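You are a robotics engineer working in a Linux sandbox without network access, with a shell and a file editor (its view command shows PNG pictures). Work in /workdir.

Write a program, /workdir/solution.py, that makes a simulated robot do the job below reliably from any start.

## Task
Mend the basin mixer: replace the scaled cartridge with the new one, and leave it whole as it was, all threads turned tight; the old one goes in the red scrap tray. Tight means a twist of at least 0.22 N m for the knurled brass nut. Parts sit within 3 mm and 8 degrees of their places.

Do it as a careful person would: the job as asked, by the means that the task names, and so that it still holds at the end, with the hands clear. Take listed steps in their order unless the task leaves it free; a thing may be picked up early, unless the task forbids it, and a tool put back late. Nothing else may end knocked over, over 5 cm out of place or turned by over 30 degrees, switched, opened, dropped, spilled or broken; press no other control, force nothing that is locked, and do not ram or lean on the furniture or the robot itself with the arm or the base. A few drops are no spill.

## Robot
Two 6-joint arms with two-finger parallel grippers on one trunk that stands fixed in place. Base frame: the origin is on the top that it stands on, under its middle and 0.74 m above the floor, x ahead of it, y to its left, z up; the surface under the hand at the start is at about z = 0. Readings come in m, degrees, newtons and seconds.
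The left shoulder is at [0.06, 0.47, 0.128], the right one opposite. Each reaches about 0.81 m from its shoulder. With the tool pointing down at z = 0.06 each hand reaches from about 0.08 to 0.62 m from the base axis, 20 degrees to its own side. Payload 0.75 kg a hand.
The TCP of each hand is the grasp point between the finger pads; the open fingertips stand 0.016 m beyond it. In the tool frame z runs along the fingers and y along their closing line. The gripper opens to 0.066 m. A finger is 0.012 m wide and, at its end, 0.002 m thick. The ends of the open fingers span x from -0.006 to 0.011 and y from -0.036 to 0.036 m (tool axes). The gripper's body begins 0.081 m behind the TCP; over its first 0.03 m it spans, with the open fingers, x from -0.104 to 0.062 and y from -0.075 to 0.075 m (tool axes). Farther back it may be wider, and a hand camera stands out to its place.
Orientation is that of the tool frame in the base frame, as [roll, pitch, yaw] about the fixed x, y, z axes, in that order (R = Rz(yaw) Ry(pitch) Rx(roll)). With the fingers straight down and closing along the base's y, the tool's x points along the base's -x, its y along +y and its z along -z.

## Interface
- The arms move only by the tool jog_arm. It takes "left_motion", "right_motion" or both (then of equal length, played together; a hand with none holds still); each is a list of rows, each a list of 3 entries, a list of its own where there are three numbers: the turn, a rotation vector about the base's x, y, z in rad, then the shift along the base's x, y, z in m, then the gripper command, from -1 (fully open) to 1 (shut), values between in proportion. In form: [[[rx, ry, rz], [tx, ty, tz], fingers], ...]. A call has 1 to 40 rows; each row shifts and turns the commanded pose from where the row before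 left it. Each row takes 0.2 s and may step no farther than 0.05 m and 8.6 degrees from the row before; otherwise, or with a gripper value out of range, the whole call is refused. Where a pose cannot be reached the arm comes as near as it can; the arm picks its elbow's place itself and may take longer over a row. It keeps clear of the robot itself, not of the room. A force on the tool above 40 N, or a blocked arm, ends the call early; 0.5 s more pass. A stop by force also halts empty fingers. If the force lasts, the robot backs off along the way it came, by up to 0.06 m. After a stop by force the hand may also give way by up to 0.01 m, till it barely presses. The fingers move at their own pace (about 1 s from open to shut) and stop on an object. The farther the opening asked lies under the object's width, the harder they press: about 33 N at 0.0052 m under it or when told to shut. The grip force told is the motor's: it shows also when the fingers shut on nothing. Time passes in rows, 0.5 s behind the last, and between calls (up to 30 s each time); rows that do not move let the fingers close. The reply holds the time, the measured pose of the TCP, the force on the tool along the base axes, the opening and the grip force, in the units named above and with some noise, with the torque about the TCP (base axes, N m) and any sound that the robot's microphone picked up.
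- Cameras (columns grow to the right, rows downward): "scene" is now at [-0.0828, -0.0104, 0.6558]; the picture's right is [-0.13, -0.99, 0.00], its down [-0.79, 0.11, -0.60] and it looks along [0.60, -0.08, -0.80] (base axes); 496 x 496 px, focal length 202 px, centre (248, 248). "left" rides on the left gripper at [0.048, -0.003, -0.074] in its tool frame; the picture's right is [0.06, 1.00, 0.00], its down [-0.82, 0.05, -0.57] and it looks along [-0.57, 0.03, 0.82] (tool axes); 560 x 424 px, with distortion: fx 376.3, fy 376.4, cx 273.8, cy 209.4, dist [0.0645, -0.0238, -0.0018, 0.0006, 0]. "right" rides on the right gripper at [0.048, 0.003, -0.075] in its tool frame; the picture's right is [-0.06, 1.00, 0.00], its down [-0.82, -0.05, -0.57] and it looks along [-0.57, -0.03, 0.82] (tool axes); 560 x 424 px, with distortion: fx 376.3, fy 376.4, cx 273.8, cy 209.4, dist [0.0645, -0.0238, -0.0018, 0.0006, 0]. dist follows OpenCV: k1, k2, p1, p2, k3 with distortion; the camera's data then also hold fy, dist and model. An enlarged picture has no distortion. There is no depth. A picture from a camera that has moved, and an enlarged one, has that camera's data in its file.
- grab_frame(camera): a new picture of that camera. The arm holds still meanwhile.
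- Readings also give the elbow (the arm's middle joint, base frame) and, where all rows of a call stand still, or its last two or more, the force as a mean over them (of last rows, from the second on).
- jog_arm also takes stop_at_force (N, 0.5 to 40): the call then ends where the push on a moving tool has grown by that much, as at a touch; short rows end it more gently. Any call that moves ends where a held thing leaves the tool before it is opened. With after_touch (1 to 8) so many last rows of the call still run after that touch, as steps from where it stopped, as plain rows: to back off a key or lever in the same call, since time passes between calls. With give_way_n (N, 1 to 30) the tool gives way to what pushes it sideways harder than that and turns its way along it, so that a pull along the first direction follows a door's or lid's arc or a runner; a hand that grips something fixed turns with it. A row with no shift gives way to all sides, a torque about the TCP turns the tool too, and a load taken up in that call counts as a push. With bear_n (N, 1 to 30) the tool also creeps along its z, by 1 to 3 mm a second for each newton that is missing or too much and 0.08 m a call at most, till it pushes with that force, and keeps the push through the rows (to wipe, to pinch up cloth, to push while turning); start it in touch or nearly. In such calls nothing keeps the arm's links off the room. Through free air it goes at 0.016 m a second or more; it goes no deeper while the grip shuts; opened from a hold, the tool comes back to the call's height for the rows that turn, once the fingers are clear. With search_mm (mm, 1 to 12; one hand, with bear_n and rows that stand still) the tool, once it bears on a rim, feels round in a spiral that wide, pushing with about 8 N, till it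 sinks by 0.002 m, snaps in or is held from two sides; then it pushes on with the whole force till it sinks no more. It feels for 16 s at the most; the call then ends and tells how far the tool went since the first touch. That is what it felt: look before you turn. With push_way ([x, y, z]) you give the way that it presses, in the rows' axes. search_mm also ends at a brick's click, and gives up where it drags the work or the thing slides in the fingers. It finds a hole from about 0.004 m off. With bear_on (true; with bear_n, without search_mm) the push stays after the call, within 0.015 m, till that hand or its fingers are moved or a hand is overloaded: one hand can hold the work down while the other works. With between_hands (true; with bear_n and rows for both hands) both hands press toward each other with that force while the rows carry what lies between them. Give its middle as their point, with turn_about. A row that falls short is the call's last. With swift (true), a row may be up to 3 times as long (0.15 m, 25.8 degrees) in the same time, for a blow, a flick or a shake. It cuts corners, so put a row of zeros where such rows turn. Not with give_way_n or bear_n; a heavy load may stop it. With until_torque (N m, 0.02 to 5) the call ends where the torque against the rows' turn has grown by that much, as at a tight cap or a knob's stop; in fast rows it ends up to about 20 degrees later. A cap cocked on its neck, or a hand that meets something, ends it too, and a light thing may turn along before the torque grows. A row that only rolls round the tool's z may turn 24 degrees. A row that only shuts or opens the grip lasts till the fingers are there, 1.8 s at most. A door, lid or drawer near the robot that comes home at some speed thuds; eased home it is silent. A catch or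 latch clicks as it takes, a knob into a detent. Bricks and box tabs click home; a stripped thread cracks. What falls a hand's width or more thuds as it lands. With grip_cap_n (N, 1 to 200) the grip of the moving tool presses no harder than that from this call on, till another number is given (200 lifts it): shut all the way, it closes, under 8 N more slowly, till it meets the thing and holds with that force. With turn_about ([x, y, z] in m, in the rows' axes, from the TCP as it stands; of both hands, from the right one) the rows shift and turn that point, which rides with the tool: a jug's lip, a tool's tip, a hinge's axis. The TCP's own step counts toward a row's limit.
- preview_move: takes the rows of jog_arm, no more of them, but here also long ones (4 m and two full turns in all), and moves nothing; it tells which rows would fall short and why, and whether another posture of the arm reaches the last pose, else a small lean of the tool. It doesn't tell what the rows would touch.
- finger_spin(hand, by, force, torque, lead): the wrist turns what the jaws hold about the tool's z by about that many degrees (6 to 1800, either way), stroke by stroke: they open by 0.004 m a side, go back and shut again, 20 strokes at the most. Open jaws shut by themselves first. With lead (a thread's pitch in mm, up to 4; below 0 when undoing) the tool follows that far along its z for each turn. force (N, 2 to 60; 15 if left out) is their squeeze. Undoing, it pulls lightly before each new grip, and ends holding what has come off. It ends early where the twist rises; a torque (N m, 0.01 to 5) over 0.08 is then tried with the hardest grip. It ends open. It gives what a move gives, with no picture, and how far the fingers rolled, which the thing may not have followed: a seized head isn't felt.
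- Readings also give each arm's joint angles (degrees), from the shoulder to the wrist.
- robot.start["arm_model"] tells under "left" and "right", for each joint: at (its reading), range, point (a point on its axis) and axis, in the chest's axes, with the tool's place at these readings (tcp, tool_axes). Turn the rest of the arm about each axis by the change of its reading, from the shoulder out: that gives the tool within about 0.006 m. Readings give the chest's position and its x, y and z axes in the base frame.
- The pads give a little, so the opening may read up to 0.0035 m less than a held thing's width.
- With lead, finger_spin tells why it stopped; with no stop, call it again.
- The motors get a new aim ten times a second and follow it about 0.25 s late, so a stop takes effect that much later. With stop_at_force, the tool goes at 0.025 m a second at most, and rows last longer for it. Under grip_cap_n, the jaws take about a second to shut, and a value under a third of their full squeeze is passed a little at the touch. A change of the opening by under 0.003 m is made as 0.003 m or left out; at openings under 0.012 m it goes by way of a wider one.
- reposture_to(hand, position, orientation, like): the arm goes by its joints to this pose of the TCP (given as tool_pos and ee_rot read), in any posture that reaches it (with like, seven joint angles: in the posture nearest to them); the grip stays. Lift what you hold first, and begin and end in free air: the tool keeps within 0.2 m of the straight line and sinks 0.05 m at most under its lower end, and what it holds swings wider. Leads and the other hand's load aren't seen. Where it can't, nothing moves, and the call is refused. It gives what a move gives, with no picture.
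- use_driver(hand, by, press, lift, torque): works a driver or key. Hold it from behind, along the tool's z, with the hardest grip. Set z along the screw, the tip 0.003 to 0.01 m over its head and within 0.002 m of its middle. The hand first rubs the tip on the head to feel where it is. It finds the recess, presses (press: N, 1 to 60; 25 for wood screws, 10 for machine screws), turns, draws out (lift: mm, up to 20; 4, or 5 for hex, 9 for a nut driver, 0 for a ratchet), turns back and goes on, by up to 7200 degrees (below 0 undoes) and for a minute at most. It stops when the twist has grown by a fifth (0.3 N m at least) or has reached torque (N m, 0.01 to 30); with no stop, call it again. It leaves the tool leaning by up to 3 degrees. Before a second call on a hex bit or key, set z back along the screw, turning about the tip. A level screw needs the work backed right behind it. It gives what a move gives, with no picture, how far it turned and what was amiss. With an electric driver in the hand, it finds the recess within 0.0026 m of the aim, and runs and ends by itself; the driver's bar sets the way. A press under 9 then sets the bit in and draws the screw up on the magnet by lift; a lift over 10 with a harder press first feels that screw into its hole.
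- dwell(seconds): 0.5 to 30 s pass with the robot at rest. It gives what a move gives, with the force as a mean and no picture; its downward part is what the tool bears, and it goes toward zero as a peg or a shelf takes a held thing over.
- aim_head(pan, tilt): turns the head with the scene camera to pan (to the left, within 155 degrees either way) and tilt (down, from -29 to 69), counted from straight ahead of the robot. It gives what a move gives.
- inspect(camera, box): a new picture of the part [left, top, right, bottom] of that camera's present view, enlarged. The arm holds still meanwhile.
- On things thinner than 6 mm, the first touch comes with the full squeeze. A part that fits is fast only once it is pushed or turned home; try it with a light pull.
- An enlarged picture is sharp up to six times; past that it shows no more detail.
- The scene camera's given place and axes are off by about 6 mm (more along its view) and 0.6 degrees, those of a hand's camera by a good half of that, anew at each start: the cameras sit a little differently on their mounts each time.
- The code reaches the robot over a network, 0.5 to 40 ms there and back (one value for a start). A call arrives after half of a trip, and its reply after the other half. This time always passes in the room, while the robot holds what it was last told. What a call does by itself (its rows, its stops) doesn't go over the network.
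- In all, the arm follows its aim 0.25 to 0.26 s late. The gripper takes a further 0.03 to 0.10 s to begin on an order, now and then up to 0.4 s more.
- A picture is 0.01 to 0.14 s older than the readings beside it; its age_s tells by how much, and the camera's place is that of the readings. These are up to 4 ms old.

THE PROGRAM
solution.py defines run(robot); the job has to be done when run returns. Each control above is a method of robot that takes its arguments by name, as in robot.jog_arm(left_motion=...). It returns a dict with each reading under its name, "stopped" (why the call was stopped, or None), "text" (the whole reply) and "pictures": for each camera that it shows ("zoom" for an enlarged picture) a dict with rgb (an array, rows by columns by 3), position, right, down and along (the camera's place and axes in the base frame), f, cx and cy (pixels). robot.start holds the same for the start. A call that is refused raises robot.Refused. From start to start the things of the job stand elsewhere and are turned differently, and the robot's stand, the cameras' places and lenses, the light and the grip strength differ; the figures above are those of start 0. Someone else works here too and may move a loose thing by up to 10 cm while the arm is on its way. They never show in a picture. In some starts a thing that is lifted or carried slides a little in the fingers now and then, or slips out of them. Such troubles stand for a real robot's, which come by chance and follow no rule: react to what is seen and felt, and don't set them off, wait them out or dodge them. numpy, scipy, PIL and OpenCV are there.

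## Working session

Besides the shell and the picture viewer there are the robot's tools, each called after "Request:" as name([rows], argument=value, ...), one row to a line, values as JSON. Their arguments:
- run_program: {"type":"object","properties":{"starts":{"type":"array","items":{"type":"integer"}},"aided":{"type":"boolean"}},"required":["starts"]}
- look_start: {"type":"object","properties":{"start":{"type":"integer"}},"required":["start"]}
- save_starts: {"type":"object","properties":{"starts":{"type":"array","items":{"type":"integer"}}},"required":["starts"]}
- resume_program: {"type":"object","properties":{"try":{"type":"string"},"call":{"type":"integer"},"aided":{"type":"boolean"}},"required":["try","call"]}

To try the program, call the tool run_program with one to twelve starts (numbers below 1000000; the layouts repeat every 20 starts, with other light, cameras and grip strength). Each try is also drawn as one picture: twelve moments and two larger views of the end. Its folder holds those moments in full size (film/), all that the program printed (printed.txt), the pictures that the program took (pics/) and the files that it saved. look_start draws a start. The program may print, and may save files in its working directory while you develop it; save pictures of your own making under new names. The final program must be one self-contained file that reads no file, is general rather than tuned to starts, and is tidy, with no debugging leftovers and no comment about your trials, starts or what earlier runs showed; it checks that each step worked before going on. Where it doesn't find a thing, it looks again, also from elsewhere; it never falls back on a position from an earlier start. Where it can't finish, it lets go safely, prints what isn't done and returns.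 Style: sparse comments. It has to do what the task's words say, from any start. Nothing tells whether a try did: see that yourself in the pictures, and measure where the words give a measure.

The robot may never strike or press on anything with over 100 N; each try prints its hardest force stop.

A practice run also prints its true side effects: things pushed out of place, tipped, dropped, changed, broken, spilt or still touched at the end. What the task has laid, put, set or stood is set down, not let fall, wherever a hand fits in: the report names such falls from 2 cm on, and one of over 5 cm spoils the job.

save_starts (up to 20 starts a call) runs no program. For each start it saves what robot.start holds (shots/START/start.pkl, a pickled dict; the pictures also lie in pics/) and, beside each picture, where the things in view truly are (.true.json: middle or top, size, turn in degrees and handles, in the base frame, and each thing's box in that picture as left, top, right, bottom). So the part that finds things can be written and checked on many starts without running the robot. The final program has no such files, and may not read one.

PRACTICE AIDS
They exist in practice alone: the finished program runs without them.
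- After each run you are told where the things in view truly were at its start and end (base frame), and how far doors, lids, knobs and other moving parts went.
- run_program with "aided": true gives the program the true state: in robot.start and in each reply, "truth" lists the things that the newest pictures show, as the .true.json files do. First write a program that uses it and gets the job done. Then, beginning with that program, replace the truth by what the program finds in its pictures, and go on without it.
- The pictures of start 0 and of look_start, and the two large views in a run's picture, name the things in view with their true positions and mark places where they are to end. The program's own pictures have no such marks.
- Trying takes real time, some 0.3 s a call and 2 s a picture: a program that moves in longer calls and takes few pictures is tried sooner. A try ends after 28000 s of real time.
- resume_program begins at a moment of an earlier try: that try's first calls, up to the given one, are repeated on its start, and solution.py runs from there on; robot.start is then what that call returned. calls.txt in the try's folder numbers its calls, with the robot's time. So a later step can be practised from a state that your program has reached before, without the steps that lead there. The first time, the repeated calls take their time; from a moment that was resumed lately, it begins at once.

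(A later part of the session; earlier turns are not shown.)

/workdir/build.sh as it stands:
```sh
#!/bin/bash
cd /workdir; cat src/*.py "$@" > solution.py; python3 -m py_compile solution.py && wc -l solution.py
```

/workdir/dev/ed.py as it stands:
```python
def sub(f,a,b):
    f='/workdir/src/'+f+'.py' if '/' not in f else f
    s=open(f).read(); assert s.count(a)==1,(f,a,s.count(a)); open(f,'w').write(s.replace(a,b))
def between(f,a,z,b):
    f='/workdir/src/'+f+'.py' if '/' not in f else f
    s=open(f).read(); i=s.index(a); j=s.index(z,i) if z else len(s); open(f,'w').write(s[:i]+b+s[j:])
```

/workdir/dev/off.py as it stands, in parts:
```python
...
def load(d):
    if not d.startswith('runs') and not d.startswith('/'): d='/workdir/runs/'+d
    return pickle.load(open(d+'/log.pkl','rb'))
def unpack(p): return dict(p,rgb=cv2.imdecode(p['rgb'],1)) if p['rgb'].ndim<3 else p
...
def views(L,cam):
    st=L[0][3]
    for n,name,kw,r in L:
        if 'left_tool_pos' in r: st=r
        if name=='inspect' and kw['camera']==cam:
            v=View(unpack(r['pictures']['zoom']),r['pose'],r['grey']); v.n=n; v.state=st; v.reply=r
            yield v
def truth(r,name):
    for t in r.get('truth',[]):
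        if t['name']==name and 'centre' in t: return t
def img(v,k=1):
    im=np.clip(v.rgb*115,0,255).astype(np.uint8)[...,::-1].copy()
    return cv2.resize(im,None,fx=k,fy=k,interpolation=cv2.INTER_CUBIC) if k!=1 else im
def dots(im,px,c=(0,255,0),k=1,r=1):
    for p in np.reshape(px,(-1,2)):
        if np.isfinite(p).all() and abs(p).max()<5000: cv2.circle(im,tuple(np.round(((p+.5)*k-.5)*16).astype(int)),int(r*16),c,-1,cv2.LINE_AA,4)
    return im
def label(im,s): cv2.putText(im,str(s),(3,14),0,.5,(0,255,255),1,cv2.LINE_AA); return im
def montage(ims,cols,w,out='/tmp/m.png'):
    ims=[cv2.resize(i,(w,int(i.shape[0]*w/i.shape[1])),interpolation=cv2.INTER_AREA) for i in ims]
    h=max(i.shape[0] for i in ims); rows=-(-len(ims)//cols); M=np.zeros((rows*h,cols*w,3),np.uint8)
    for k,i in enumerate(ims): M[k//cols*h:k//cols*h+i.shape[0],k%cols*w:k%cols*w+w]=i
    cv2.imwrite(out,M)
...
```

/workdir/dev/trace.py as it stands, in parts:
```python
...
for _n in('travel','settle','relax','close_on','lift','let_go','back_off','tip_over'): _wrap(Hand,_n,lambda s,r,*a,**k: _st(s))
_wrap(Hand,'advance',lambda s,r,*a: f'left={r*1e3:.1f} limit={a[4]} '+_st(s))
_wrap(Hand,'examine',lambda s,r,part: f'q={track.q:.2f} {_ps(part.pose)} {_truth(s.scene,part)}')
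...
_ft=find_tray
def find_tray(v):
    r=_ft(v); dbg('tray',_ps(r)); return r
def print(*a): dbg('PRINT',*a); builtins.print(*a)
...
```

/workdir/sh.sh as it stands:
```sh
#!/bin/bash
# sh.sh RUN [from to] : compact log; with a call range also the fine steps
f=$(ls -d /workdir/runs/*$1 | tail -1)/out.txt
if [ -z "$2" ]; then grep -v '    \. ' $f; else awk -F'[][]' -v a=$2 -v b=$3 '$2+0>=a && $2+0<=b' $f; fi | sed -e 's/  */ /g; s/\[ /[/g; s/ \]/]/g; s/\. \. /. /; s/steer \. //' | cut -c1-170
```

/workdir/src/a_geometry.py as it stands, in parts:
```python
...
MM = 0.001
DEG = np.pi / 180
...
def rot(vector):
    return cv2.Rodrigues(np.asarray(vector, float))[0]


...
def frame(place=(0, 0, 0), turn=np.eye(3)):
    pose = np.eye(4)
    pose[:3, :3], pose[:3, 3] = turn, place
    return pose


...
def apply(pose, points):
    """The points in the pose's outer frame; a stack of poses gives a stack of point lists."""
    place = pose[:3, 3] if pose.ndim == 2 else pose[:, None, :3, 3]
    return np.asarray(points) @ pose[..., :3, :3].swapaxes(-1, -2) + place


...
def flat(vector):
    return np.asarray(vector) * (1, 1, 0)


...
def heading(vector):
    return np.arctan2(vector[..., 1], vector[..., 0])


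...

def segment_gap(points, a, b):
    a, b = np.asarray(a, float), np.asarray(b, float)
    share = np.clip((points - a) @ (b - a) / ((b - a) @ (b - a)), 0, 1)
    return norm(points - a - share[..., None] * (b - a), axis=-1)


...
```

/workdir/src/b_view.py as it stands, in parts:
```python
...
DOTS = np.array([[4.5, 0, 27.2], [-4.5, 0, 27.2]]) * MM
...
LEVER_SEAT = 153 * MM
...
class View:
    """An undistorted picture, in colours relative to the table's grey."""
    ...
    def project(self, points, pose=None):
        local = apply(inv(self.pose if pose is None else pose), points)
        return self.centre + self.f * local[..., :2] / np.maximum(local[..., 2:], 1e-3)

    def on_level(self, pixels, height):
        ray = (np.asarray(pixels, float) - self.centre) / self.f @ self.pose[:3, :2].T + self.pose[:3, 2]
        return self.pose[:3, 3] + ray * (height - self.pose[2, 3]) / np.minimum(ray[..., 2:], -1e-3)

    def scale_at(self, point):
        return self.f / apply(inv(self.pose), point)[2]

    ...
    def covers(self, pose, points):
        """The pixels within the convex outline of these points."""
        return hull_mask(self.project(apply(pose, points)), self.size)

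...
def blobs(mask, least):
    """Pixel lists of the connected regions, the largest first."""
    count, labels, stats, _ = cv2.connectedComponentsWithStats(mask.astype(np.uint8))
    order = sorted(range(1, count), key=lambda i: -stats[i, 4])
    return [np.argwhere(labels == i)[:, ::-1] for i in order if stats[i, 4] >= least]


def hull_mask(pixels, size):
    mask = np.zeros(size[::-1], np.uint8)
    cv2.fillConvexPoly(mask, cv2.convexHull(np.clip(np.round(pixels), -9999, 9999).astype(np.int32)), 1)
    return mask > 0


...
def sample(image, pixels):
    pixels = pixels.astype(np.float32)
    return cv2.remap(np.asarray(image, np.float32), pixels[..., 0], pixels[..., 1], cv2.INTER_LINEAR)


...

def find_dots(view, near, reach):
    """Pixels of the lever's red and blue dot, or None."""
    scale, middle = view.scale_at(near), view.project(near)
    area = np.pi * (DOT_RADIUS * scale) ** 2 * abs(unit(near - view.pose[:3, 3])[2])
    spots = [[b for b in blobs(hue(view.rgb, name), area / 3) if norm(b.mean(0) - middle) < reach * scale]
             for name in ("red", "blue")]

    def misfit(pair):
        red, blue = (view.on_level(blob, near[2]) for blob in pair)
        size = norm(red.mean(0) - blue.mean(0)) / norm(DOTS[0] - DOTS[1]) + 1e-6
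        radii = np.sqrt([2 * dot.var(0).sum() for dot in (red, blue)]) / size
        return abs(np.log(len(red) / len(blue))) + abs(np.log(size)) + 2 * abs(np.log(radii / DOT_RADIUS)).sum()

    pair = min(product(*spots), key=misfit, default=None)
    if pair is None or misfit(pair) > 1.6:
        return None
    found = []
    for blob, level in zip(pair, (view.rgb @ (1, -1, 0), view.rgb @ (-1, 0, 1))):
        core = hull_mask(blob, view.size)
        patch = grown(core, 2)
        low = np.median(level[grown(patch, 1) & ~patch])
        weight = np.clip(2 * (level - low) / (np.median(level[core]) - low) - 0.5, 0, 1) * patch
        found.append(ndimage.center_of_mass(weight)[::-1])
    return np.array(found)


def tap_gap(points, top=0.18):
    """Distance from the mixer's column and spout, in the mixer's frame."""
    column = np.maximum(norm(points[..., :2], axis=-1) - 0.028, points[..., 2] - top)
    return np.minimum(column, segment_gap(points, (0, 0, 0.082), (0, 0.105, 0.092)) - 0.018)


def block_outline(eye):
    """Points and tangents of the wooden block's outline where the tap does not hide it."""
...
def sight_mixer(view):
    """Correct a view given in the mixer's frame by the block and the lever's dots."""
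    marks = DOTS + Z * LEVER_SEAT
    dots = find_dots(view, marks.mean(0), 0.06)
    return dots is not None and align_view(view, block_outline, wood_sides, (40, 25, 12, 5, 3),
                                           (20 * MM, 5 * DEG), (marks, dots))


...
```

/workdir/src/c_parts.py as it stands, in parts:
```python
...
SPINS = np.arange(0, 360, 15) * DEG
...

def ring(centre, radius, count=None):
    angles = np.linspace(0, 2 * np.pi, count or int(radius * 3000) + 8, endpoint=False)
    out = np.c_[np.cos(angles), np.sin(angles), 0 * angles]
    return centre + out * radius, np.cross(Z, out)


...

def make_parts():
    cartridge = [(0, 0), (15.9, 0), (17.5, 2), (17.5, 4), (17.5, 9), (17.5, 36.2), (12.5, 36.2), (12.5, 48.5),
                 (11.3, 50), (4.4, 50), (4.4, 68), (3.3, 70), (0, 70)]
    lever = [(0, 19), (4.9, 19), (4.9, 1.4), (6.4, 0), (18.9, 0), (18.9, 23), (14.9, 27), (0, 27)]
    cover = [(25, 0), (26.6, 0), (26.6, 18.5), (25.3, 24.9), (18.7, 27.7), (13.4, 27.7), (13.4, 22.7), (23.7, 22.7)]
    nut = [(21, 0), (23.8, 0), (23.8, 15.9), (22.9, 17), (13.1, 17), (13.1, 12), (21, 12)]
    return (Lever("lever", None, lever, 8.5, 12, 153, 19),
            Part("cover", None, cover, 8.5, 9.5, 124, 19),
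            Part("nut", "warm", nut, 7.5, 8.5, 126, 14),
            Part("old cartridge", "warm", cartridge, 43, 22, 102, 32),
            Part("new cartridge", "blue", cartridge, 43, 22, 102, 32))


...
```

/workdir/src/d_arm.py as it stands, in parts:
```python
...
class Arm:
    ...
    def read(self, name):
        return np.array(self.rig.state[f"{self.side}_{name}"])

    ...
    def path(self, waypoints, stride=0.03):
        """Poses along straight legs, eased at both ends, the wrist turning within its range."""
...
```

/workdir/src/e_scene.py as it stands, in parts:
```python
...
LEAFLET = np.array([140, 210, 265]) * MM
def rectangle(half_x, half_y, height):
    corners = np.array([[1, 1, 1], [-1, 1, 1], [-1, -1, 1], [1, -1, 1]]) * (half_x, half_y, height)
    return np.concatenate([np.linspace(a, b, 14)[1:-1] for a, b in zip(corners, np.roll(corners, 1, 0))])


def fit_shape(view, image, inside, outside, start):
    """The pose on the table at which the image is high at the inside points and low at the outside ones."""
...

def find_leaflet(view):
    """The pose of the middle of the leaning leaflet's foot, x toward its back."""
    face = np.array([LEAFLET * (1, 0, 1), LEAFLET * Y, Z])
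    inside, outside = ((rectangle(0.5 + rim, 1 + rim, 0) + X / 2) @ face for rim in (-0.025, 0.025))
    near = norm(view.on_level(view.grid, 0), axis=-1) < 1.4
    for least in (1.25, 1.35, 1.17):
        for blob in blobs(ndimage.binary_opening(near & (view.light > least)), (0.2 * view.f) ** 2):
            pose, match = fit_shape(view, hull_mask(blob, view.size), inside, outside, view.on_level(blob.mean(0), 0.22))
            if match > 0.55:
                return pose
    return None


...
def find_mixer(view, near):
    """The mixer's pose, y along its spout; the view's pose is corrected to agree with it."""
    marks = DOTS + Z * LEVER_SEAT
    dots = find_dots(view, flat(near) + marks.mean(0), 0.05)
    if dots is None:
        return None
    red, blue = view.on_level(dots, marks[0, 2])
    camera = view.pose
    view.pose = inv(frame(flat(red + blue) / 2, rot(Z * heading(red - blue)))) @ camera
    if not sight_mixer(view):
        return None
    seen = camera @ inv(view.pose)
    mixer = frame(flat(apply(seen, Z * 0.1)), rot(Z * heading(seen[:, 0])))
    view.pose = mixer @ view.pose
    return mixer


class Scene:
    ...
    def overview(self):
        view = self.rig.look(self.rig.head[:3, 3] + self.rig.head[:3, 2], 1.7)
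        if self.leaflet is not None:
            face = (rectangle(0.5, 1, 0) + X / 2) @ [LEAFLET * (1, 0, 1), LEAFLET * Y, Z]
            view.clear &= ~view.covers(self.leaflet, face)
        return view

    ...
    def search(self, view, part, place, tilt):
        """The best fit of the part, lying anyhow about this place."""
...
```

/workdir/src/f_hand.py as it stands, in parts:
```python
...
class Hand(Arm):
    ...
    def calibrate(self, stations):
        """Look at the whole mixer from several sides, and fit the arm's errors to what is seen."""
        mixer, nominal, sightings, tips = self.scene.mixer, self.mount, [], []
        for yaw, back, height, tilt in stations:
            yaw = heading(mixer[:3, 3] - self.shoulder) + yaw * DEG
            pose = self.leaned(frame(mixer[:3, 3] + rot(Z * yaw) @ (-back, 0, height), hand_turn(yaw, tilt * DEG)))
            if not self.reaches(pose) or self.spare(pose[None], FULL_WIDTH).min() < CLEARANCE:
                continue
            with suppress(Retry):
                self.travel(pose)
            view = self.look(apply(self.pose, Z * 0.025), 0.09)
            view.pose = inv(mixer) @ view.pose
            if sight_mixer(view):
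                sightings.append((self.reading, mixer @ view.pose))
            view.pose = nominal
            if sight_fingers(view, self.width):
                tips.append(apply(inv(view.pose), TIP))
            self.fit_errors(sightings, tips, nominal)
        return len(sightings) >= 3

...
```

```bash
cd /workdir && sed -i "s/_wrap(Hand,'advance',lambda s,r,\*a:/_wrap(Hand,'advance',lambda s,r,*a,**k:/" dev/trace.py && ./sh.sh 024_start208 0 30 | cut -c1-150; for d in runs/02[0-4]_*; do echo -n "${d#*start}:"; grep -B1 "\] calibrate" $d/out.txt | grep fit_errors | awk '{printf " %s/%s(%.1f)", $4,$5,$6}'; echo -n "; "; done; python3 - <<'E'
exec(open('/workdir/dev/off.py').read())
L=load('024_start208')
montage([label(img(v),v.n) for v in views(L,'right')],3,560)
E
```

```text
[6] tray [191. -122.2 -0.] lean 0.0 yaw -79.9
[6] survey mixer [148. 145.5 0.] lean 0.0 yaw -0.0 tray [191. -122.2 -0.] lean 0.0 yaw -79.9 leaflet [373.4 56.7 0.] lean 0.0 yaw 5.7 
[7] travel F=[-0.2 -1.1 -3.2] Tz=-0.04 w=66.1 pad=[100.8 -190.7 395.2] tilt=25.5 
[9] fit_errors . 0 1 0.0 
[10] travel F=[-1.2 -5.8 -4.5] Tz=0.01 w=66.1 pad=[121.4 -52.2 324.9] tilt=17.6 
[12] fit_errors . 0 2 0.0 
[13] travel F=[-0.7 -7.2 -4.] Tz=-0.02 w=66.1 pad=[133.7 25.8 266.1] tilt=14.7 
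[15] fit_errors . 0 3 0.0 
[16] travel F=[0.7 3.8 0.4] Tz=-0.05 w=66.1 pad=[207.5 -40.7 289.7] tilt=21.0 
[18] fit_errors . 1 4 0.05827755966366934 
[19] travel F=[3. 3.9 2.1] Tz=-0.01 w=66.1 pad=[181.7 -116.6 335.2] tilt=24.7 
[21] fit_errors . 2 5 0.12229720641169473 
[21] calibrate right False [0.37 -0.33 0.13 -0.93 -0.54 1.59 0.02 0.02 0.04 -0.23] [-7.3 -3.5 -0.] 
[21] PRINT Stopped: a hand's camera did not make out the mixer. Not done: prep; off; off; off; snap; flip; flip; flip; snap.
[22] relax F=[0.6 1.1 0.2] Tz=-0.02 w=66.1 pad=[181.1 -118.1 335.4] tilt=24.5 
[23] let_go F=[0.8 0.8 -1.1] Tz=-0.03 w=66.1 pad=[181. -118.2 335.6] tilt=24.5 
[24] travel F=[0.4 0.5 1.6] Tz=0.01 w=66.1 pad=[277.2 -468.6 290.3] tilt=0.3 
[24] cpu 1.6 wall 22
121: 4/5(0.3) 7/8(0.3); 122: 4/6(0.5) 8/8(0.3); 123: 4/6(0.4) 8/8(0.3); 124: 4/5(0.5) 8/8(0.4); 125: 4/6(0.4) 8/8(0.3); 126: 4/6(0.5) 8/8(0.6); 127: 4/6(0.3) 8/8(0.3); 128: 4/5(0.5) 8/8(0.4); 129: 3/5(0.4) 8/8(0.5); 130: 3/4(0.5) 7/8(0.4); 131: 4/5(0.3) 8/8(0.3); 134: 4/6(0.5) 8/7(0.4); 140: 3/6(0.2) 8/7(0.4); 141: 4/5(0.3) 8/8(0.3); 144: 4/5(0.5) 8/8(0.3); 145: 4/6(0.3) 8/8(0.3); 146: 5/6(0.5) 8/8(0.5); 147: 3/6(0.4) 8/8(0.3); 149: 3/5(0.5) 8/8(0.4); 150: 4/4(0.4) 7/8(0.5); 152: 5/6(0.4) 8/8(0.4); 153: 4/6(0.4) 8/8(0.5); 154: 5/6(0.5) 8/8(0.5); 155: 5/6(0.4) 8/8(0.3); 161: 4/5(0.3) 8/8(0.4); 165: 4/6(0.3) 8/8(0.4); 174: 5/6(0.5) 7/8(0.3); 181: 4/5(0.3) 8/8(0.4); 187: 4/6(0.3) 8/8(0.3); 194: 5/6(0.6) 8/7(0.3); 200: 3/6(0.3) 8/7(0.4); 202: 4/6(0.5) 8/8(0.3); 205: 3/6(0.5) 8/8(0.4); 208: 2/5(0.1); 211: 4/5(0.4) 8/8(0.4); 216: 5/6(0.5) 8/8(0.4); 
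```

View /tmp/m.png

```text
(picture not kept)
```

```bash
cd /workdir && cat > dev/calset.py <<'E'
# collects calibration views of all runs into /workdir/dev/cal.pkl
exec(open('/workdir/dev/off.py').read())
import re
S=[]
for d in sorted(glob.glob('/workdir/runs/02[0-9]_*')):
    try: txt=open(d+'/out.txt').read()
    except OSError: continue
    m=re.search(r'survey mixer \[\s*(\S+)\s+(\S+)\s+\S+\s*\] lean \S+ yaw (\S+)',txt)
    mixer=frame((float(m[1])/1e3,float(m[2])/1e3,0),rot(Z*float(m[3])*DEG))
    ns=[int(n) for n in re.findall(r'\[(\d+)\] fit_errors',txt)]
    L=load(d); st=None; V=[]
    for n,name,kw,r in L[:max(ns)+1]:
        if 'left_tool_pos' in r: st={k:v for k,v in r.items() if k not in('pictures','text','truth')}
        if n in ns: V.append((n,kw['camera'],r['pictures']['zoom'],r['pose'],r['grey'],st))
    S.append((d.split('start')[-1],mixer,L[:1],V))
pickle.dump(S,open('/workdir/dev/cal.pkl','wb'))
E
python3 dev/calset.py; cat > dev/a23.py <<'E'
exec(open('/workdir/dev/off.py').read())
S=pickle.load(open('/workdir/dev/cal.pkl','rb')); ims=[]; tot=0; why={}
for name,mixer,L,V in S:
    s=''
    for n,cam,pic,pose,grey,st in V:
        v=View(unpack(pic),inv(mixer)@pose,grey); p0=v.pose.copy(); marks=DOTS+Z*LEVER_SEAT
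        d=find_dots(v,marks.mean(0),.06); ok=sight_mixer(v); tot+=1
        c='.' if ok else 'D' if d is None else 'A'; s+=c; why[c]=why.get(c,0)+1
        if not ok:
            im=img(v); dots(im,v.project(np.r_[block_outline(v.pose[:3,3])[0],marks])); dots(im,v.project(np.r_[block_outline(p0[:3,3])[0],marks],p0),(255,0,255)); ims.append(label(im,f'{name} {n} {c}'))
    print(name,s,end='; ')
print(why); montage(ims[-15:],5,380)
E
python3 dev/a23.py
```

```text
121 ....D........; 122 ....DD........; 123 ....DD........; 124 D............; 125 ....DD........; 126 D....A........; 127 ....DD........; 128 D............; 129 D...D........; 130 D...D.A......; 131 ....D........; 134 D...D.........; 140 D...DD........; 141 ....D........; 144 D............; 145 ....DD........; 146 .....A........; 147 D...DD........; 149 D...D........; 150 ....D.A......; 152 .....D........; 153 ....DD........; 154 D.............; 155 .....D........; 161 ....D........; 165 ....DD........; 174 .....D.A......; 181 ....D........; 187 ....DD........; 194 D.............; 200 D...DD........; 202 D....D........; 205 D...DD........; 208 DDA..; 211 D............; 216 .....D........; {'.': 419, 'D': 57, 'A': 6}
```

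View /tmp/m.png

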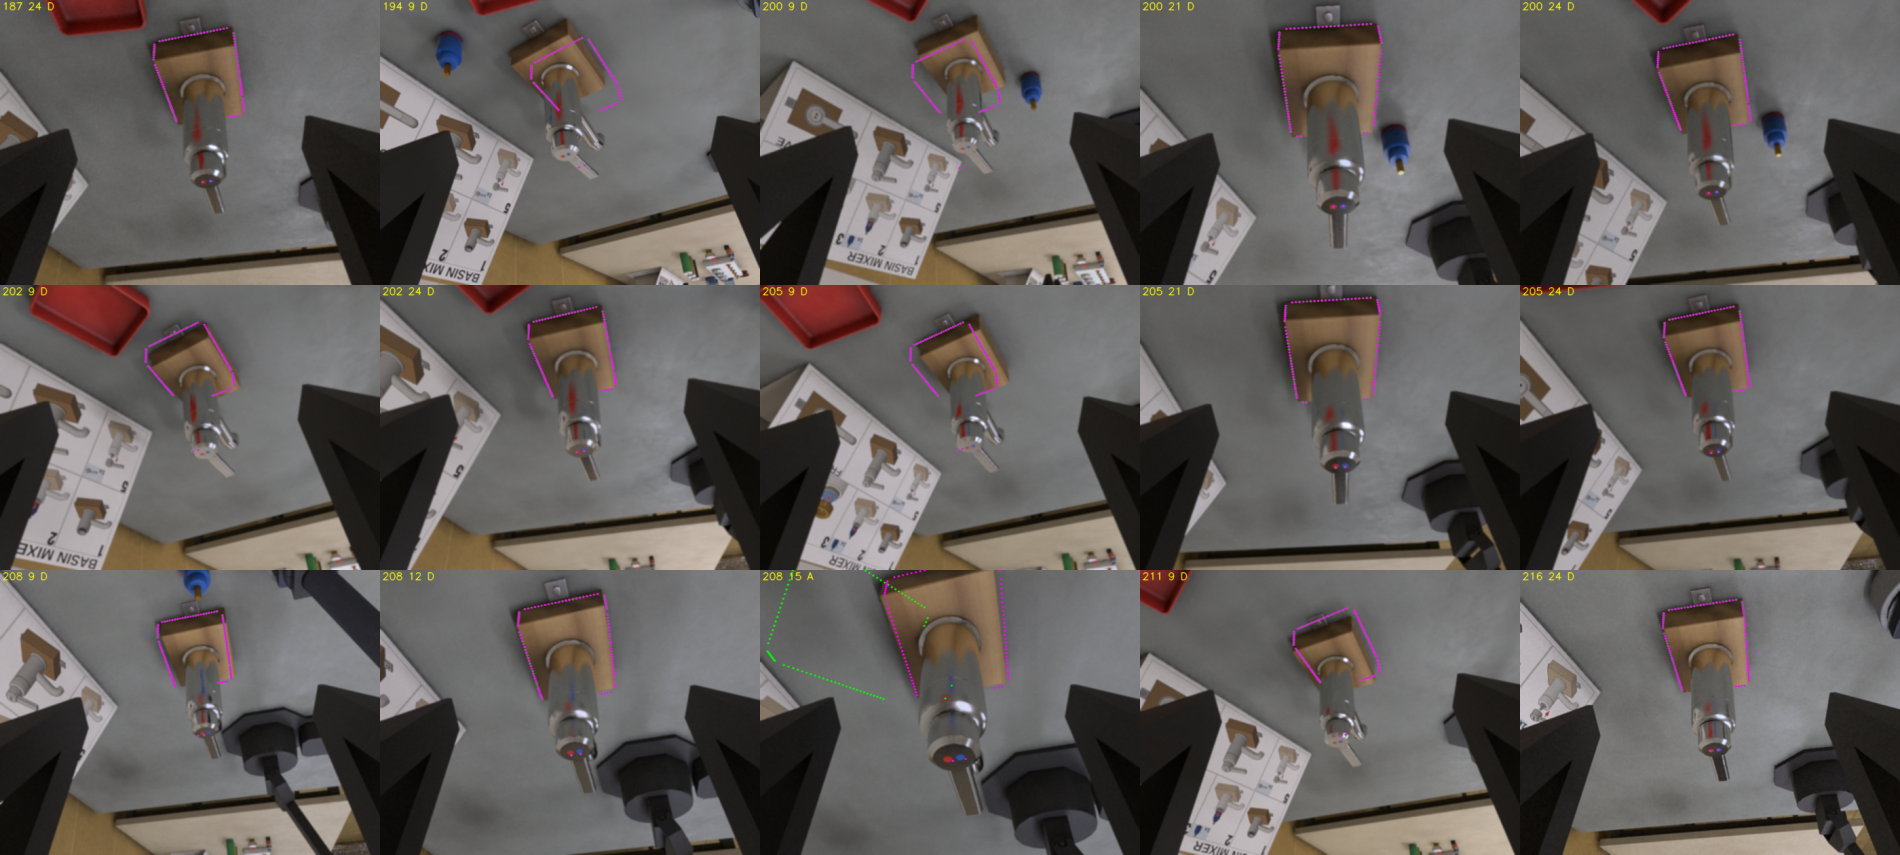

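```bash
cd /workdir && cp src/b_view.py /tmp/b_old.py && cat > /tmp/e.py <<'E'
exec(open('/workdir/dev/ed.py').read())
between('b_view','def find_dots(','def tap_gap(','''def find_dots(view, near, yaws=(0,)):
    """Pixels of the lever's red and blue dot, or None."""
    middle = view.project(near)
    around = view.project(ring(near, 5.5 * MM, 12)[0]) - middle
    levels = view.rgb @ (1, -1, 0), view.rgb @ (-1, 0, 1)
    spots = [level - np.max([sample(level, view.grid + step) for step in around], 0) for level in levels]
    within = norm(view.grid - middle, axis=-1) < 0.06 * view.scale_at(near)
    best, pair = 0.07, None
    for yaw in yaws:
        steps = view.project(near + flat(DOTS) @ rot(-Z * yaw)) - middle
        match = np.minimum(*(sample(spot, view.grid + step) for spot, step in zip(spots, steps))) * within
        if match.max() > best:
            best, pair = match.max(), view.grid.reshape(-1, 2)[match.argmax()] + steps
    find_dots.best=best
    if pair is not None:
        for _, (pixel, level) in product(range(2), zip(pair, levels)):
            low, high = (np.median(sample(level, pixel + around[None] * size)) for size in (1, 0.25))
            weight = np.clip(2 * (level - low) / (high - low) - 0.5, 1e-6, 1) * hull_mask(pixel + around, view.size)
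            pixel[:] = ndimage.center_of_mass(weight)[::-1]
    return pair


''')
sub('b_view','find_dots(view, marks.mean(0), 0.06)','find_dots(view, marks.mean(0))')
sub('e_scene','find_dots(view, flat(near) + marks.mean(0), 0.05)','find_dots(view, flat(near) + marks.mean(0), SPINS)')
s=open('/workdir/src/c_parts.py').read(); i=s.index('def ring('); j=s.index('def make_parts')
block=s[i:j]; open('/workdir/src/c_parts.py','w').write(s[:i]+s[j:])
sub('a_geometry','def segment_gap(',block+'def segment_gap(')
E
python3 /tmp/e.py; cat > dev/a23.py <<'E'
exec(open('/workdir/dev/off.py').read())
s=open('/tmp/b_old.py').read(); exec(s[s.index('def find_dots('):s.index('def tap_gap(')].replace('find_dots','old_dots'))
S=pickle.load(open('/workdir/dev/cal.pkl','rb')); ims=[]; why={}; B=[]; D=[]; T=0
for name,mixer,L,V in S:
    for n,cam,pic,pose,grey,st in V:
        v=View(unpack(pic),inv(mixer)@pose,grey); p0=v.pose.copy(); marks=DOTS+Z*LEVER_SEAT
        t=time.time(); d=find_dots(v,marks.mean(0)); T+=time.time()-t; B.append(find_dots.best); o=old_dots(v,marks.mean(0),.06)
        if o is not None and d is not None: D.append(abs(o-d).max())
        ok=sight_mixer(v)
        c='.' if ok else 'D' if d is None else 'A'; why[c]=why.get(c,0)+1
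        if not ok:
            im=img(v); dots(im,v.project(np.r_[block_outline(v.pose[:3,3])[0],marks])); dots(im,v.project(np.r_[block_outline(p0[:3,3])[0],marks],p0),(255,0,255)); ims.append(label(im,f'{name} {n} {c}'))
print(why,np.percentile(B,[0,1,5,50]),np.percentile(D,[50,90,99,100]),T/len(B)); montage(ims[-10:],5,380)
E
python3 dev/a23.py
```

```text
{'.': 478, 'A': 4} [0.27   0.3403 0.4926 0.9146] [  0.0147   0.0305   0.0731 105.8015] 0.07646591089573145
```

View /tmp/m.png

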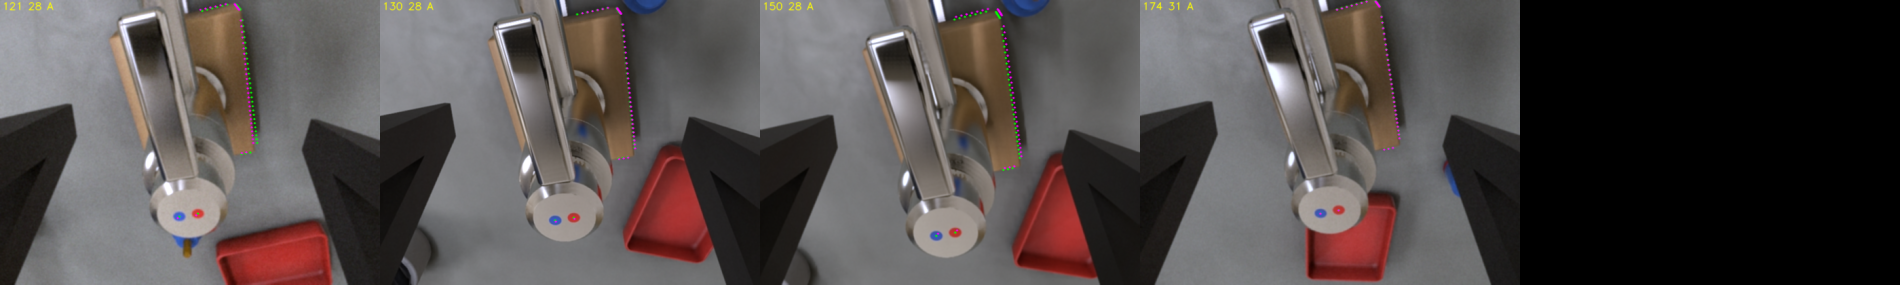

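```bash
cd /workdir && cat > /tmp/e.py <<'E'
exec(open('/workdir/dev/ed.py').read())
sub('b_view','    find_dots.best=best\n','')
sub('b_view','best, pair = 0.07, None','best, pair = 0.12, None')
between('f_hand','        for yaw, back, height, tilt in stations:','            yaw = heading(mixer','''        spares = list(np.add(stations, (12, 0.03, 0.02, 4)))
        for index, (yaw, back, height, tilt) in enumerate(stations + spares):
            if index >= len(stations) and len(sightings) > len(stations) / 2:
                break
''')
E
python3 /tmp/e.py; cat > dev/a24.py <<'E'
exec(open('/workdir/dev/off.py').read())
import re,os
if not os.path.exists('/workdir/dev/head.pkl') or len(sys.argv)>1:
    S=[]
    for d in sorted(glob.glob('/workdir/runs/02[0-9]_*')):
        txt=open(d+'/out.txt').read(); m=re.search(r'\[(\d+)\] survey mixer \[\s*(\S+)\s+(\S+)\s+\S+\s*\] lean \S+ yaw (\S+)',txt)
        S.append((d.split('start')[-1],[float(x) for x in m.groups()[1:]],load(d)[:int(m[1])+1]))
    pickle.dump(S,open('/workdir/dev/head.pkl','wb'))
ims=[]; E=[]
for name,m,L in pickle.load(open('/workdir/dev/head.pkl','rb')):
    over,close=list(views(L,'scene'))[-2:]
    near=flat(close.on_level(close.size/2,.08))
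    M=find_mixer(close,near); over.pose=close.pose
    E.append((M[0,3]*1e3-m[0],M[1,3]*1e3-m[1],heading(M[:,0])/DEG-m[2]))
    lf=find_leaflet(over); t=truth(L[0][3],'mixer leaflet') or truth(over.reply,'mixer leaflet'); c=truth(L[0][3],'chrome cover')['centre']
    err=None if lf is None else norm((apply(lf,LEAFLET*(.5,0,.5))-apply(M,np.array(t['centre'])-flat(c)))[:2])
    print(name,err and round(err*1e3),end='; ')
    if lf is None: ims.append(label(img(over),name))
print(abs(np.array(E)).max(0)); ims and montage(ims[:8],4,470)
E
python3 dev/a24.py
```

```text
121 None; 122 21; 123 22; 124 None; 125 17; 126 22; 127 20; Traceback (most recent call last):
  File "/workdir/dev/a24.py", line 16, in <module>
    err=None if lf is None else norm((apply(lf,LEAFLET*(.5,0,.5))-apply(M,np.array(t['centre'])-flat(c)))[:2])
                                                                                   ~^^^^^^^^^^
TypeError: 'NoneType' object is not subscriptable
```

View /tmp/m.png

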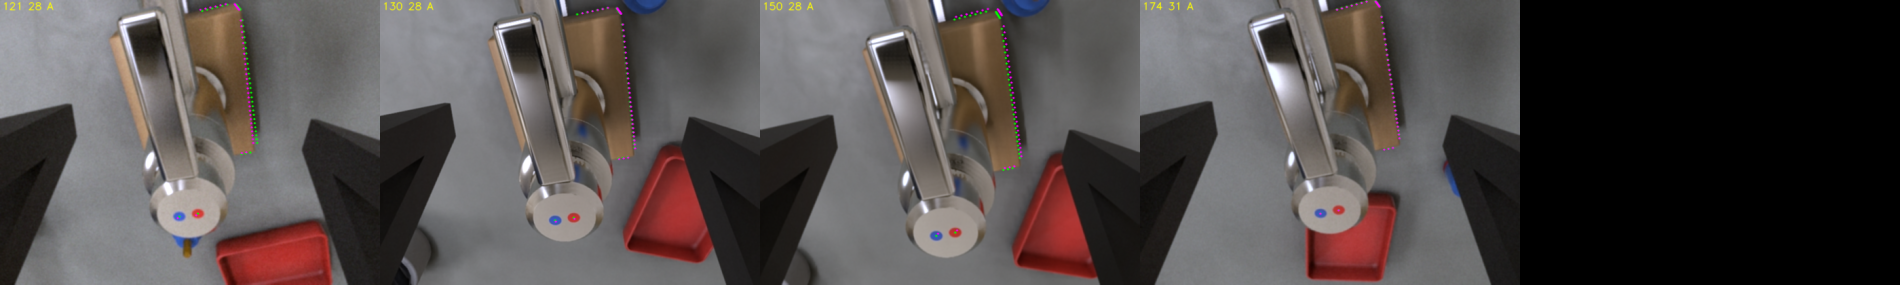

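```bash
cd /workdir && sed -i 's/err=None if lf is None else norm/err=None if lf is None else -.001 if t is None else norm/' dev/a24.py && python3 dev/a24.py
```

```text
121 None; 122 21; 123 22; 124 None; 125 17; 126 22; 127 20; 128 -1; 129 20; 130 -1; 131 21; 134 21; 140 20; 141 17; 144 16; 145 20; 146 21; 147 20; 149 20; 150 -1; 152 26; 153 18; 154 21; 155 21; 161 16; 165 18; 174 21; 181 12; 187 20; 194 21; 200 20; 202 21; 205 19; 208 22; 211 21; 216 19; [0.1965 0.103  0.0644]
```

View /tmp/m.png

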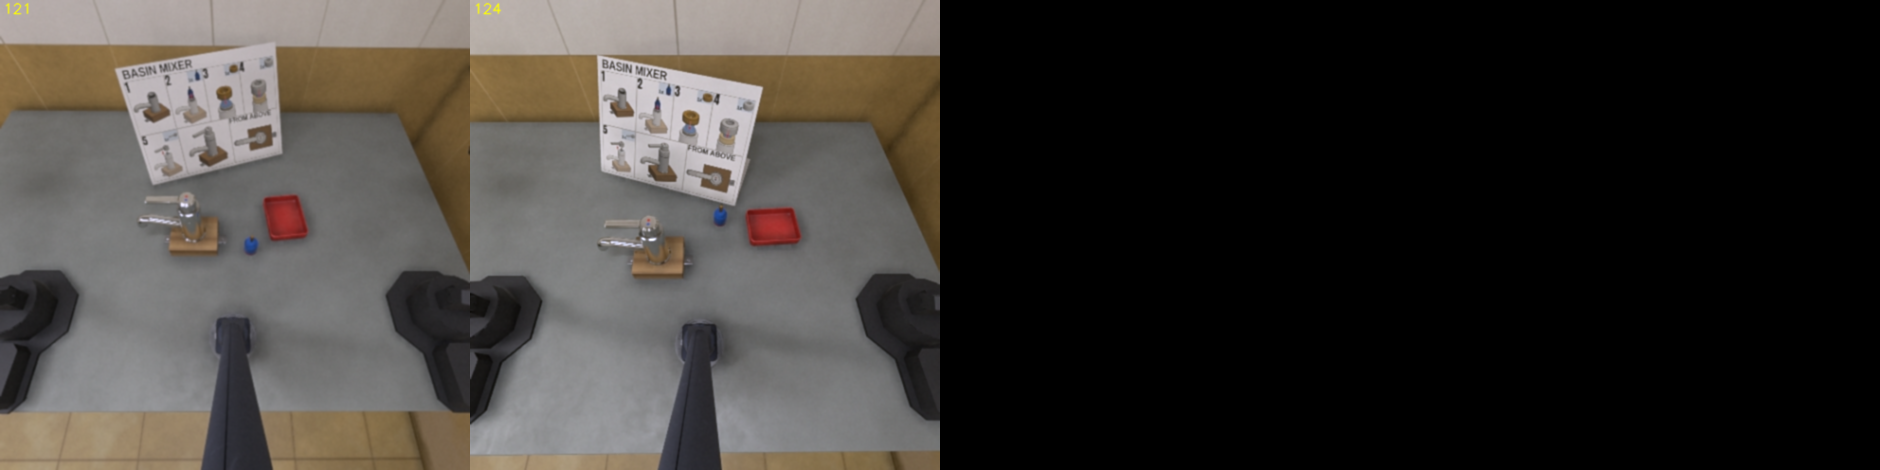

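```bash
cd /workdir && cat > /tmp/e.py <<'E'
exec(open('/workdir/dev/ed.py').read())
between('e_scene','def find_leaflet(','def find_tray(','''def leaflet_outline(rim=0.0):
    return (rectangle(0.5 + rim, 1 + rim, 0) + X / 2) @ [LEAFLET * (1, 0, 1), LEAFLET * Y, Z]


def find_leaflet(view):
    """The pose of the middle of the leaning leaflet's foot, x toward its back."""
    for least in (1.25, 1.35, 1.17):
        paper = ndimage.binary_opening(view.light > least)
        for blob in blobs(paper, (0.2 * view.f) ** 2):
            for height, count in ((0.2, 0.45), (0.08, 0.25)):
                start = view.on_level(blob[-int((count * view.f) ** 2):].mean(0), height)
                pose, match = fit_shape(view, paper, leaflet_outline(-0.025), leaflet_outline(0.025), start)
                if match > 0.62:
                    return pose
    return None


''')
sub('e_scene','''            face = (rectangle(0.5, 1, 0) + X / 2) @ [LEAFLET * (1, 0, 1), LEAFLET * Y, Z]
            view.clear &= ~view.covers(self.leaflet, face)
''','''            view.clear &= ~view.covers(self.leaflet, leaflet_outline())
''')
E
python3 /tmp/e.py; cat >> dev/a24.py <<'E'
E
sed -i 's/^ims=\[\]; E=\[\]/ims=[]; E=[]; _fs=fit_shape\ndef fit_shape(*a):\n    r=_fs(*a); print(f"{r[1]:.2f}",end=" "); return r/' dev/a24.py; python3 dev/a24.py
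```

```text
0.90 121 18; 0.93 122 16; 0.89 123 18; 0.92 124 19; 0.92 125 14; 0.95 126 20; 0.88 127 23; 0.33 0.49 0.95 128 -1; 0.90 129 17; 0.95 130 -1; 0.94 131 20; 0.95 134 18; 0.94 140 17; 0.86 141 17; 0.92 144 19; 0.93 145 18; 0.92 146 18; 0.78 147 19; 0.83 149 17; 0.93 150 -1; 0.87 152 21; 0.94 153 15; 0.92 154 17; 0.89 155 17; 0.84 161 18; 0.92 165 15; 0.94 174 19; 0.83 181 15; 0.79 187 20; 0.95 194 18; 0.94 200 17; 0.91 202 18; 0.95 205 17; 0.28 0.50 0.96 208 22; 0.92 211 21; 0.93 216 16; [0.1965 0.103  0.0644]
```

```bash
cd /workdir && sed -i 's/if match > 0.62:/if match > 0.65:/' src/e_scene.py && ./build.sh dev/harness.py dev/trace.py dev/stage.py dev/stage2.py; python3 -u dev/fake.py 8 2>&1 | tail -3 | cut -c1-100; cp -r src /tmp/src_$(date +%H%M)
```

```text
1799 solution.py
8 [5, 8] 371 1420 6s L:lev(0.16,0.17)t10r20 L:cov(0.16,0.15)t0r2 L:nut(0.16,0.15)t0r-12 L:old(0.16,0
```

Request:
run_program(starts=[200,202,205,208,211,216], aided=true)

```text
start 200: the program ran to its end; ended at 547 s after 402 calls; force stops 0; side effects: none; picture: runs/025_start200/film.png
truly, at the start (base frame, m): new cartridge middle [0.222, 0.197, 0.035], turned 33.0 degrees; chrome cover middle [0.305, 0.1, 0.138], turned -90.0 degrees; mixer lever middle [0.305, 0.135, 0.167], turned -90.0 degrees; red scrap tray top [0.325, -0.084, 0.004], turned 122.0 degrees; mixer leaflet middle [0.592, 0.207, 0.133], turned -75.0 degrees
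truly, at the end (base frame, m): 
The mixer is mended.

start 202: the program ran to its end; ended at 572 s after 407 calls; force stops 0; side effects: none; picture: runs/025_start202/film.png
truly, at the start (base frame, m): new cartridge middle [0.141, -0.145, 0.035], turned -60.0 degrees; chrome cover middle [0.305, 0.05, 0.138], turned -90.0 degrees; mixer lever middle [0.305, 0.084, 0.167], turned -90.0 degrees; red scrap tray top [0.37, -0.125, 0.004], turned 111.0 degrees; red scrap tray middle [0.37, -0.125, 0.014], turned 111.0 degrees; mixer leaflet middle [0.605, -0.032, 0.133], turned -79.0 degrees
truly, at the end (base frame, m): new cartridge middle [0.141, -0.145, 0.035], turned -60.0 degrees; chrome cover middle [0.378, 0.156, 0.027], turned 135.0 degrees; knurled brass nut middle [0.243, 0.302, 0.024], turned -16.0 degrees; mixer lever middle [0.195, 0.154, 0.015], turned 98.0 degrees; scaled cartridge middle [0.305, 0.05, 0.137], turned -90.0 degrees; red scrap tray top [0.37, -0.125, 0.004], turned 111.0 degrees
The mixer is mended.

start 205: the program ran to its end; ended at 496 s after 352 calls; force stops 0; side effects: none; picture: runs/025_start205/film.png
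truly, at the start (base frame, m): new cartridge middle [0.238, -0.097, 0.035], turned -151.0 degrees; chrome cover middle [0.305, 0.1, 0.138], turned -90.0 degrees; mixer lever middle [0.305, 0.134, 0.167], turned -90.0 degrees; red scrap tray top [0.429, -0.086, 0.004], turned -7.0 degrees; red scrap tray middle [0.429, -0.086, 0.014], turned -7.0 degrees; mixer leaflet middle [0.629, 0.199, 0.133], turned -89.0 degrees
truly, at the end (base frame, m): new cartridge middle [0.238, -0.097, 0.035], turned -151.0 degrees; chrome cover middle [0.26, 0.325, 0.027], turned 73.0 degrees; knurled brass nut middle [0.161, 0.091, 0.009], turned -118.0 degrees; mixer lever middle [0.196, 0.319, 0.014], turned -94.0 degrees; scaled cartridge middle [0.305, 0.1, 0.137], turned -90.0 degrees; red scrap tray top [0.429, -0.086, 0.004], turned -7.0 degrees
The mixer is mended.

start 208: the program ran to its end; ended at 545 s after 396 calls; force stops 0; side effects: none; picture: runs/025_start208/film.png
truly, at the start (base frame, m): new cartridge middle [0.133, 0.015, 0.035], turned -48.0 degrees; chrome cover middle [0.155, 0.15, 0.138], turned -90.0 degrees; mixer lever middle [0.155, 0.185, 0.167], turned -90.0 degrees; red scrap tray top [0.198, -0.118, 0.004], turned -80.0 degrees; mixer leaflet middle [0.472, 0.07, 0.133], turned -84.0 degrees
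truly, at the end (base frame, m): 
The mixer is mended.

start 211: the program ran to its end; ended at 444 s after 310 calls; force stops 0; side effects: none; picture: runs/025_start211/film.png
truly, at the start (base frame, m): new cartridge middle [0.21, -0.139, 0.035], turned -61.0 degrees; chrome cover middle [0.305, 0.15, 0.138], turned -90.0 degrees; mixer lever middle [0.305, 0.185, 0.167], turned -90.0 degrees; red scrap tray top [0.474, -0.111, 0.004], turned -64.0 degrees; mixer leaflet middle [0.63, 0.25, 0.133], turned -76.0 degrees
truly, at the end (base frame, m): new cartridge middle [0.21, -0.139, 0.035], turned -61.0 degrees; chrome cover middle [0.258, 0.378, 0.027], turned 75.0 degrees; knurled brass nut middle [0.103, 0.127, 0.009], turned -138.0 degrees; mixer lever middle [0.191, 0.298, 0.014], turned -87.0 degrees; scaled cartridge middle [0.305, 0.15, 0.137], turned -90.0 degrees; red scrap tray top [0.474, -0.111, 0.004], turned -64.0 degrees
The mixer is mended.

start 216: the program ran to its end; ended at 509 s after 356 calls; force stops 0; side effects: none; picture: runs/025_start216/film.png
truly, at the start (base frame, m): new cartridge middle [0.214, -0.142, 0.035], turned -88.0 degrees; chrome cover middle [0.255, 0.05, 0.138], turned -90.0 degrees; mixer lever middle [0.255, 0.084, 0.167], turned -90.0 degrees; red scrap tray top [0.341, -0.215, 0.004], turned -80.0 degrees; red scrap tray middle [0.341, -0.215, 0.014], turned -80.0 degrees; mixer leaflet middle [0.573, -0.075, 0.133], turned -81.0 degrees
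truly, at the end (base frame, m): new cartridge middle [0.214, -0.142, 0.035], turned -88.0 degrees; chrome cover middle [0.245, 0.227, 0.027], turned 119.0 degrees; knurled brass nut middle [0.282, 0.356, 0.009], turned -38.0 degrees; mixer lever middle [0.377, 0.174, 0.013], turned 28.0 degrees; scaled cartridge middle [0.255, 0.05, 0.137], turned -90.0 degrees; red scrap tray top [0.341, -0.215, 0.004], turned -80.0 degrees; red scrap tray middle [0.341, -0.215, 0.014], turned -80.0 degrees
The mixer is mended.
```

```bash
cd /workdir; for r in 200 202 205 208 211 216; do echo == $r; grep -E "STAGE|PRINT|STOP|\] ! " runs/025_start$r/out.txt | grep -v mended | cut -c1-70 | tr '\n' ';'; echo; grep -A4 "\] tip_over" runs/025_start$r/out.txt | grep -E "tip_over|examine" | sed -e 's/  */ /g; s/pad=.*//; s/yaw [-0-9.]* TRUE/T/' | cut -c1-130; done
```

```text
== 200
[241] STAGE flip lever;[288] ! examine Retry it is not where it was;[288] STAGE failed it is not where it was;[289] STAGE flip cover;[344] STAGE flip nut;
[283] tip_over F=[-12.9 5.2 29.5] Tz=-0.03 w=36.2 
[288] ! examine Retry it is not where it was
[334] tip_over F=[0.5 9.6 8.9] Tz=0.03 w=52.0 
[344] examine q=0.91 [ 84.7 179. 26.4] lean 90.2 T c=[ 78.1 191.8 27. ] foot=-0.01 tilt=90 yaw=-148.0 
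[378] tip_over F=[ 0.8 -2.3 10.6] Tz=-0.04 w=46.5 
[383] examine q=0.93 [190.5 116.8 0.3] lean 1.0 yaw 30.0 
== 202
[229] STAGE flip lever;[275] ! examine Retry it is not where it was;[275] STAGE failed it is not where it was;[276] STAGE flip cover;[321] STAGE flip nut;[356] ! set_down Retry something is in the way;[356] STAGE failed something is in the way;
[270] tip_over F=[ 3.7 6.8 12.6] Tz=-0.1 w=37.1 
[275] ! examine Retry it is not where it was
[315] tip_over F=[-6.9 0.6 6.5] Tz=0.11 w=52.2 
[321] examine q=0.93 [390.4 167.8 27.3] lean 90.5 T c=[381.1 157.2 27. ] foot=-0.005 tilt=90 yaw=135.0 
== 205
[236] STAGE flip lever;[239] ! reach_for Retry it has moved;[239] STAGE failed it has moved;[241] STAGE flip cover;[288] STAGE flip nut;
[283] tip_over F=[-6.6 3. 13.2] Tz=0.02 w=52.4 
[288] examine q=0.79 [248.9 337.9 13. ] lean 57.0 T c=[256. 331.7 27. ] foot=-0.01 tilt=90 yaw=73.0 
[328] tip_over F=[-0.2 4. 11.2] Tz=0.07 w=43.2 
[333] examine q=0.98 [161.3 95.8 0.5] lean 1.4 T c=[161.5 95.8 9. ] foot=0.0 tilt=180 yaw=-118.0 
== 208
[240] STAGE flip lever;[283] ! examine Retry it is not where it was;[283] STAGE failed it is not where it was;[284] STAGE flip cover;[332] STAGE flip nut;
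[278] tip_over F=[-11.2 -4.4 20.4] Tz=0.13 w=37.0 
[283] ! examine Retry it is not where it was
[327] tip_over F=[-3.3 8.4 11.9] Tz=-0.04 w=52.4 
[332] examine q=0.93 [280. 133.8 26.2] lean 89.7 T c=[284.1 146.3 27. ] foot=-0.005 tilt=90 yaw=166.0 
[372] tip_over F=[-7.9 3.3 29.7] Tz=-0.14 w=46.2 
[377] examine q=0.97 [281.9 306. 0.8] lean 0.3 yaw -165.2 
== 211
[229] STAGE flip lever;[233] ! reach_for Retry it has moved;[233] STAGE failed it has moved;[235] STAGE flip cover;[280] ! examine Retry it is not where it was;[280] STAGE failed it is not where it was;[282] STAGE flip nut;[287] ! examine Retry it is not where it was;[287] ! reach_for Retry it is not where it was;[287] STAGE failed it is not where it was;
[275] tip_over F=[-6.4 1.8 13. ] Tz=0.05 w=52.2 
[280] ! examine Retry it is not where it was
== 216
[237] STAGE flip lever;[278] STAGE flip cover;[317] STAGE flip nut;[335] STOP stopped in row 34 (left hand): the held thing left the tool;[335] ! travel Retry it slipped out of the fingers;[335] STAGE failed it slipped out of the fingers;
[272] tip_over F=[-7.7 2.6 7.5] Tz=0.02 w=36.1 
[278] examine q=0.86 [416.8 190.6 0.8] lean 2.5 T c=[385.4 174.5 13. ] foot=-0.003 tilt=178 yaw=28.0 
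[312] tip_over F=[-8. 2.2 14. ] Tz=0.08 w=51.7 
[317] examine q=0.98 [266.3 234.9 27.4] lean 89.6 T c=[253.6 228. 27. ] foot=-0.011 tilt=90 yaw=119.0 
```

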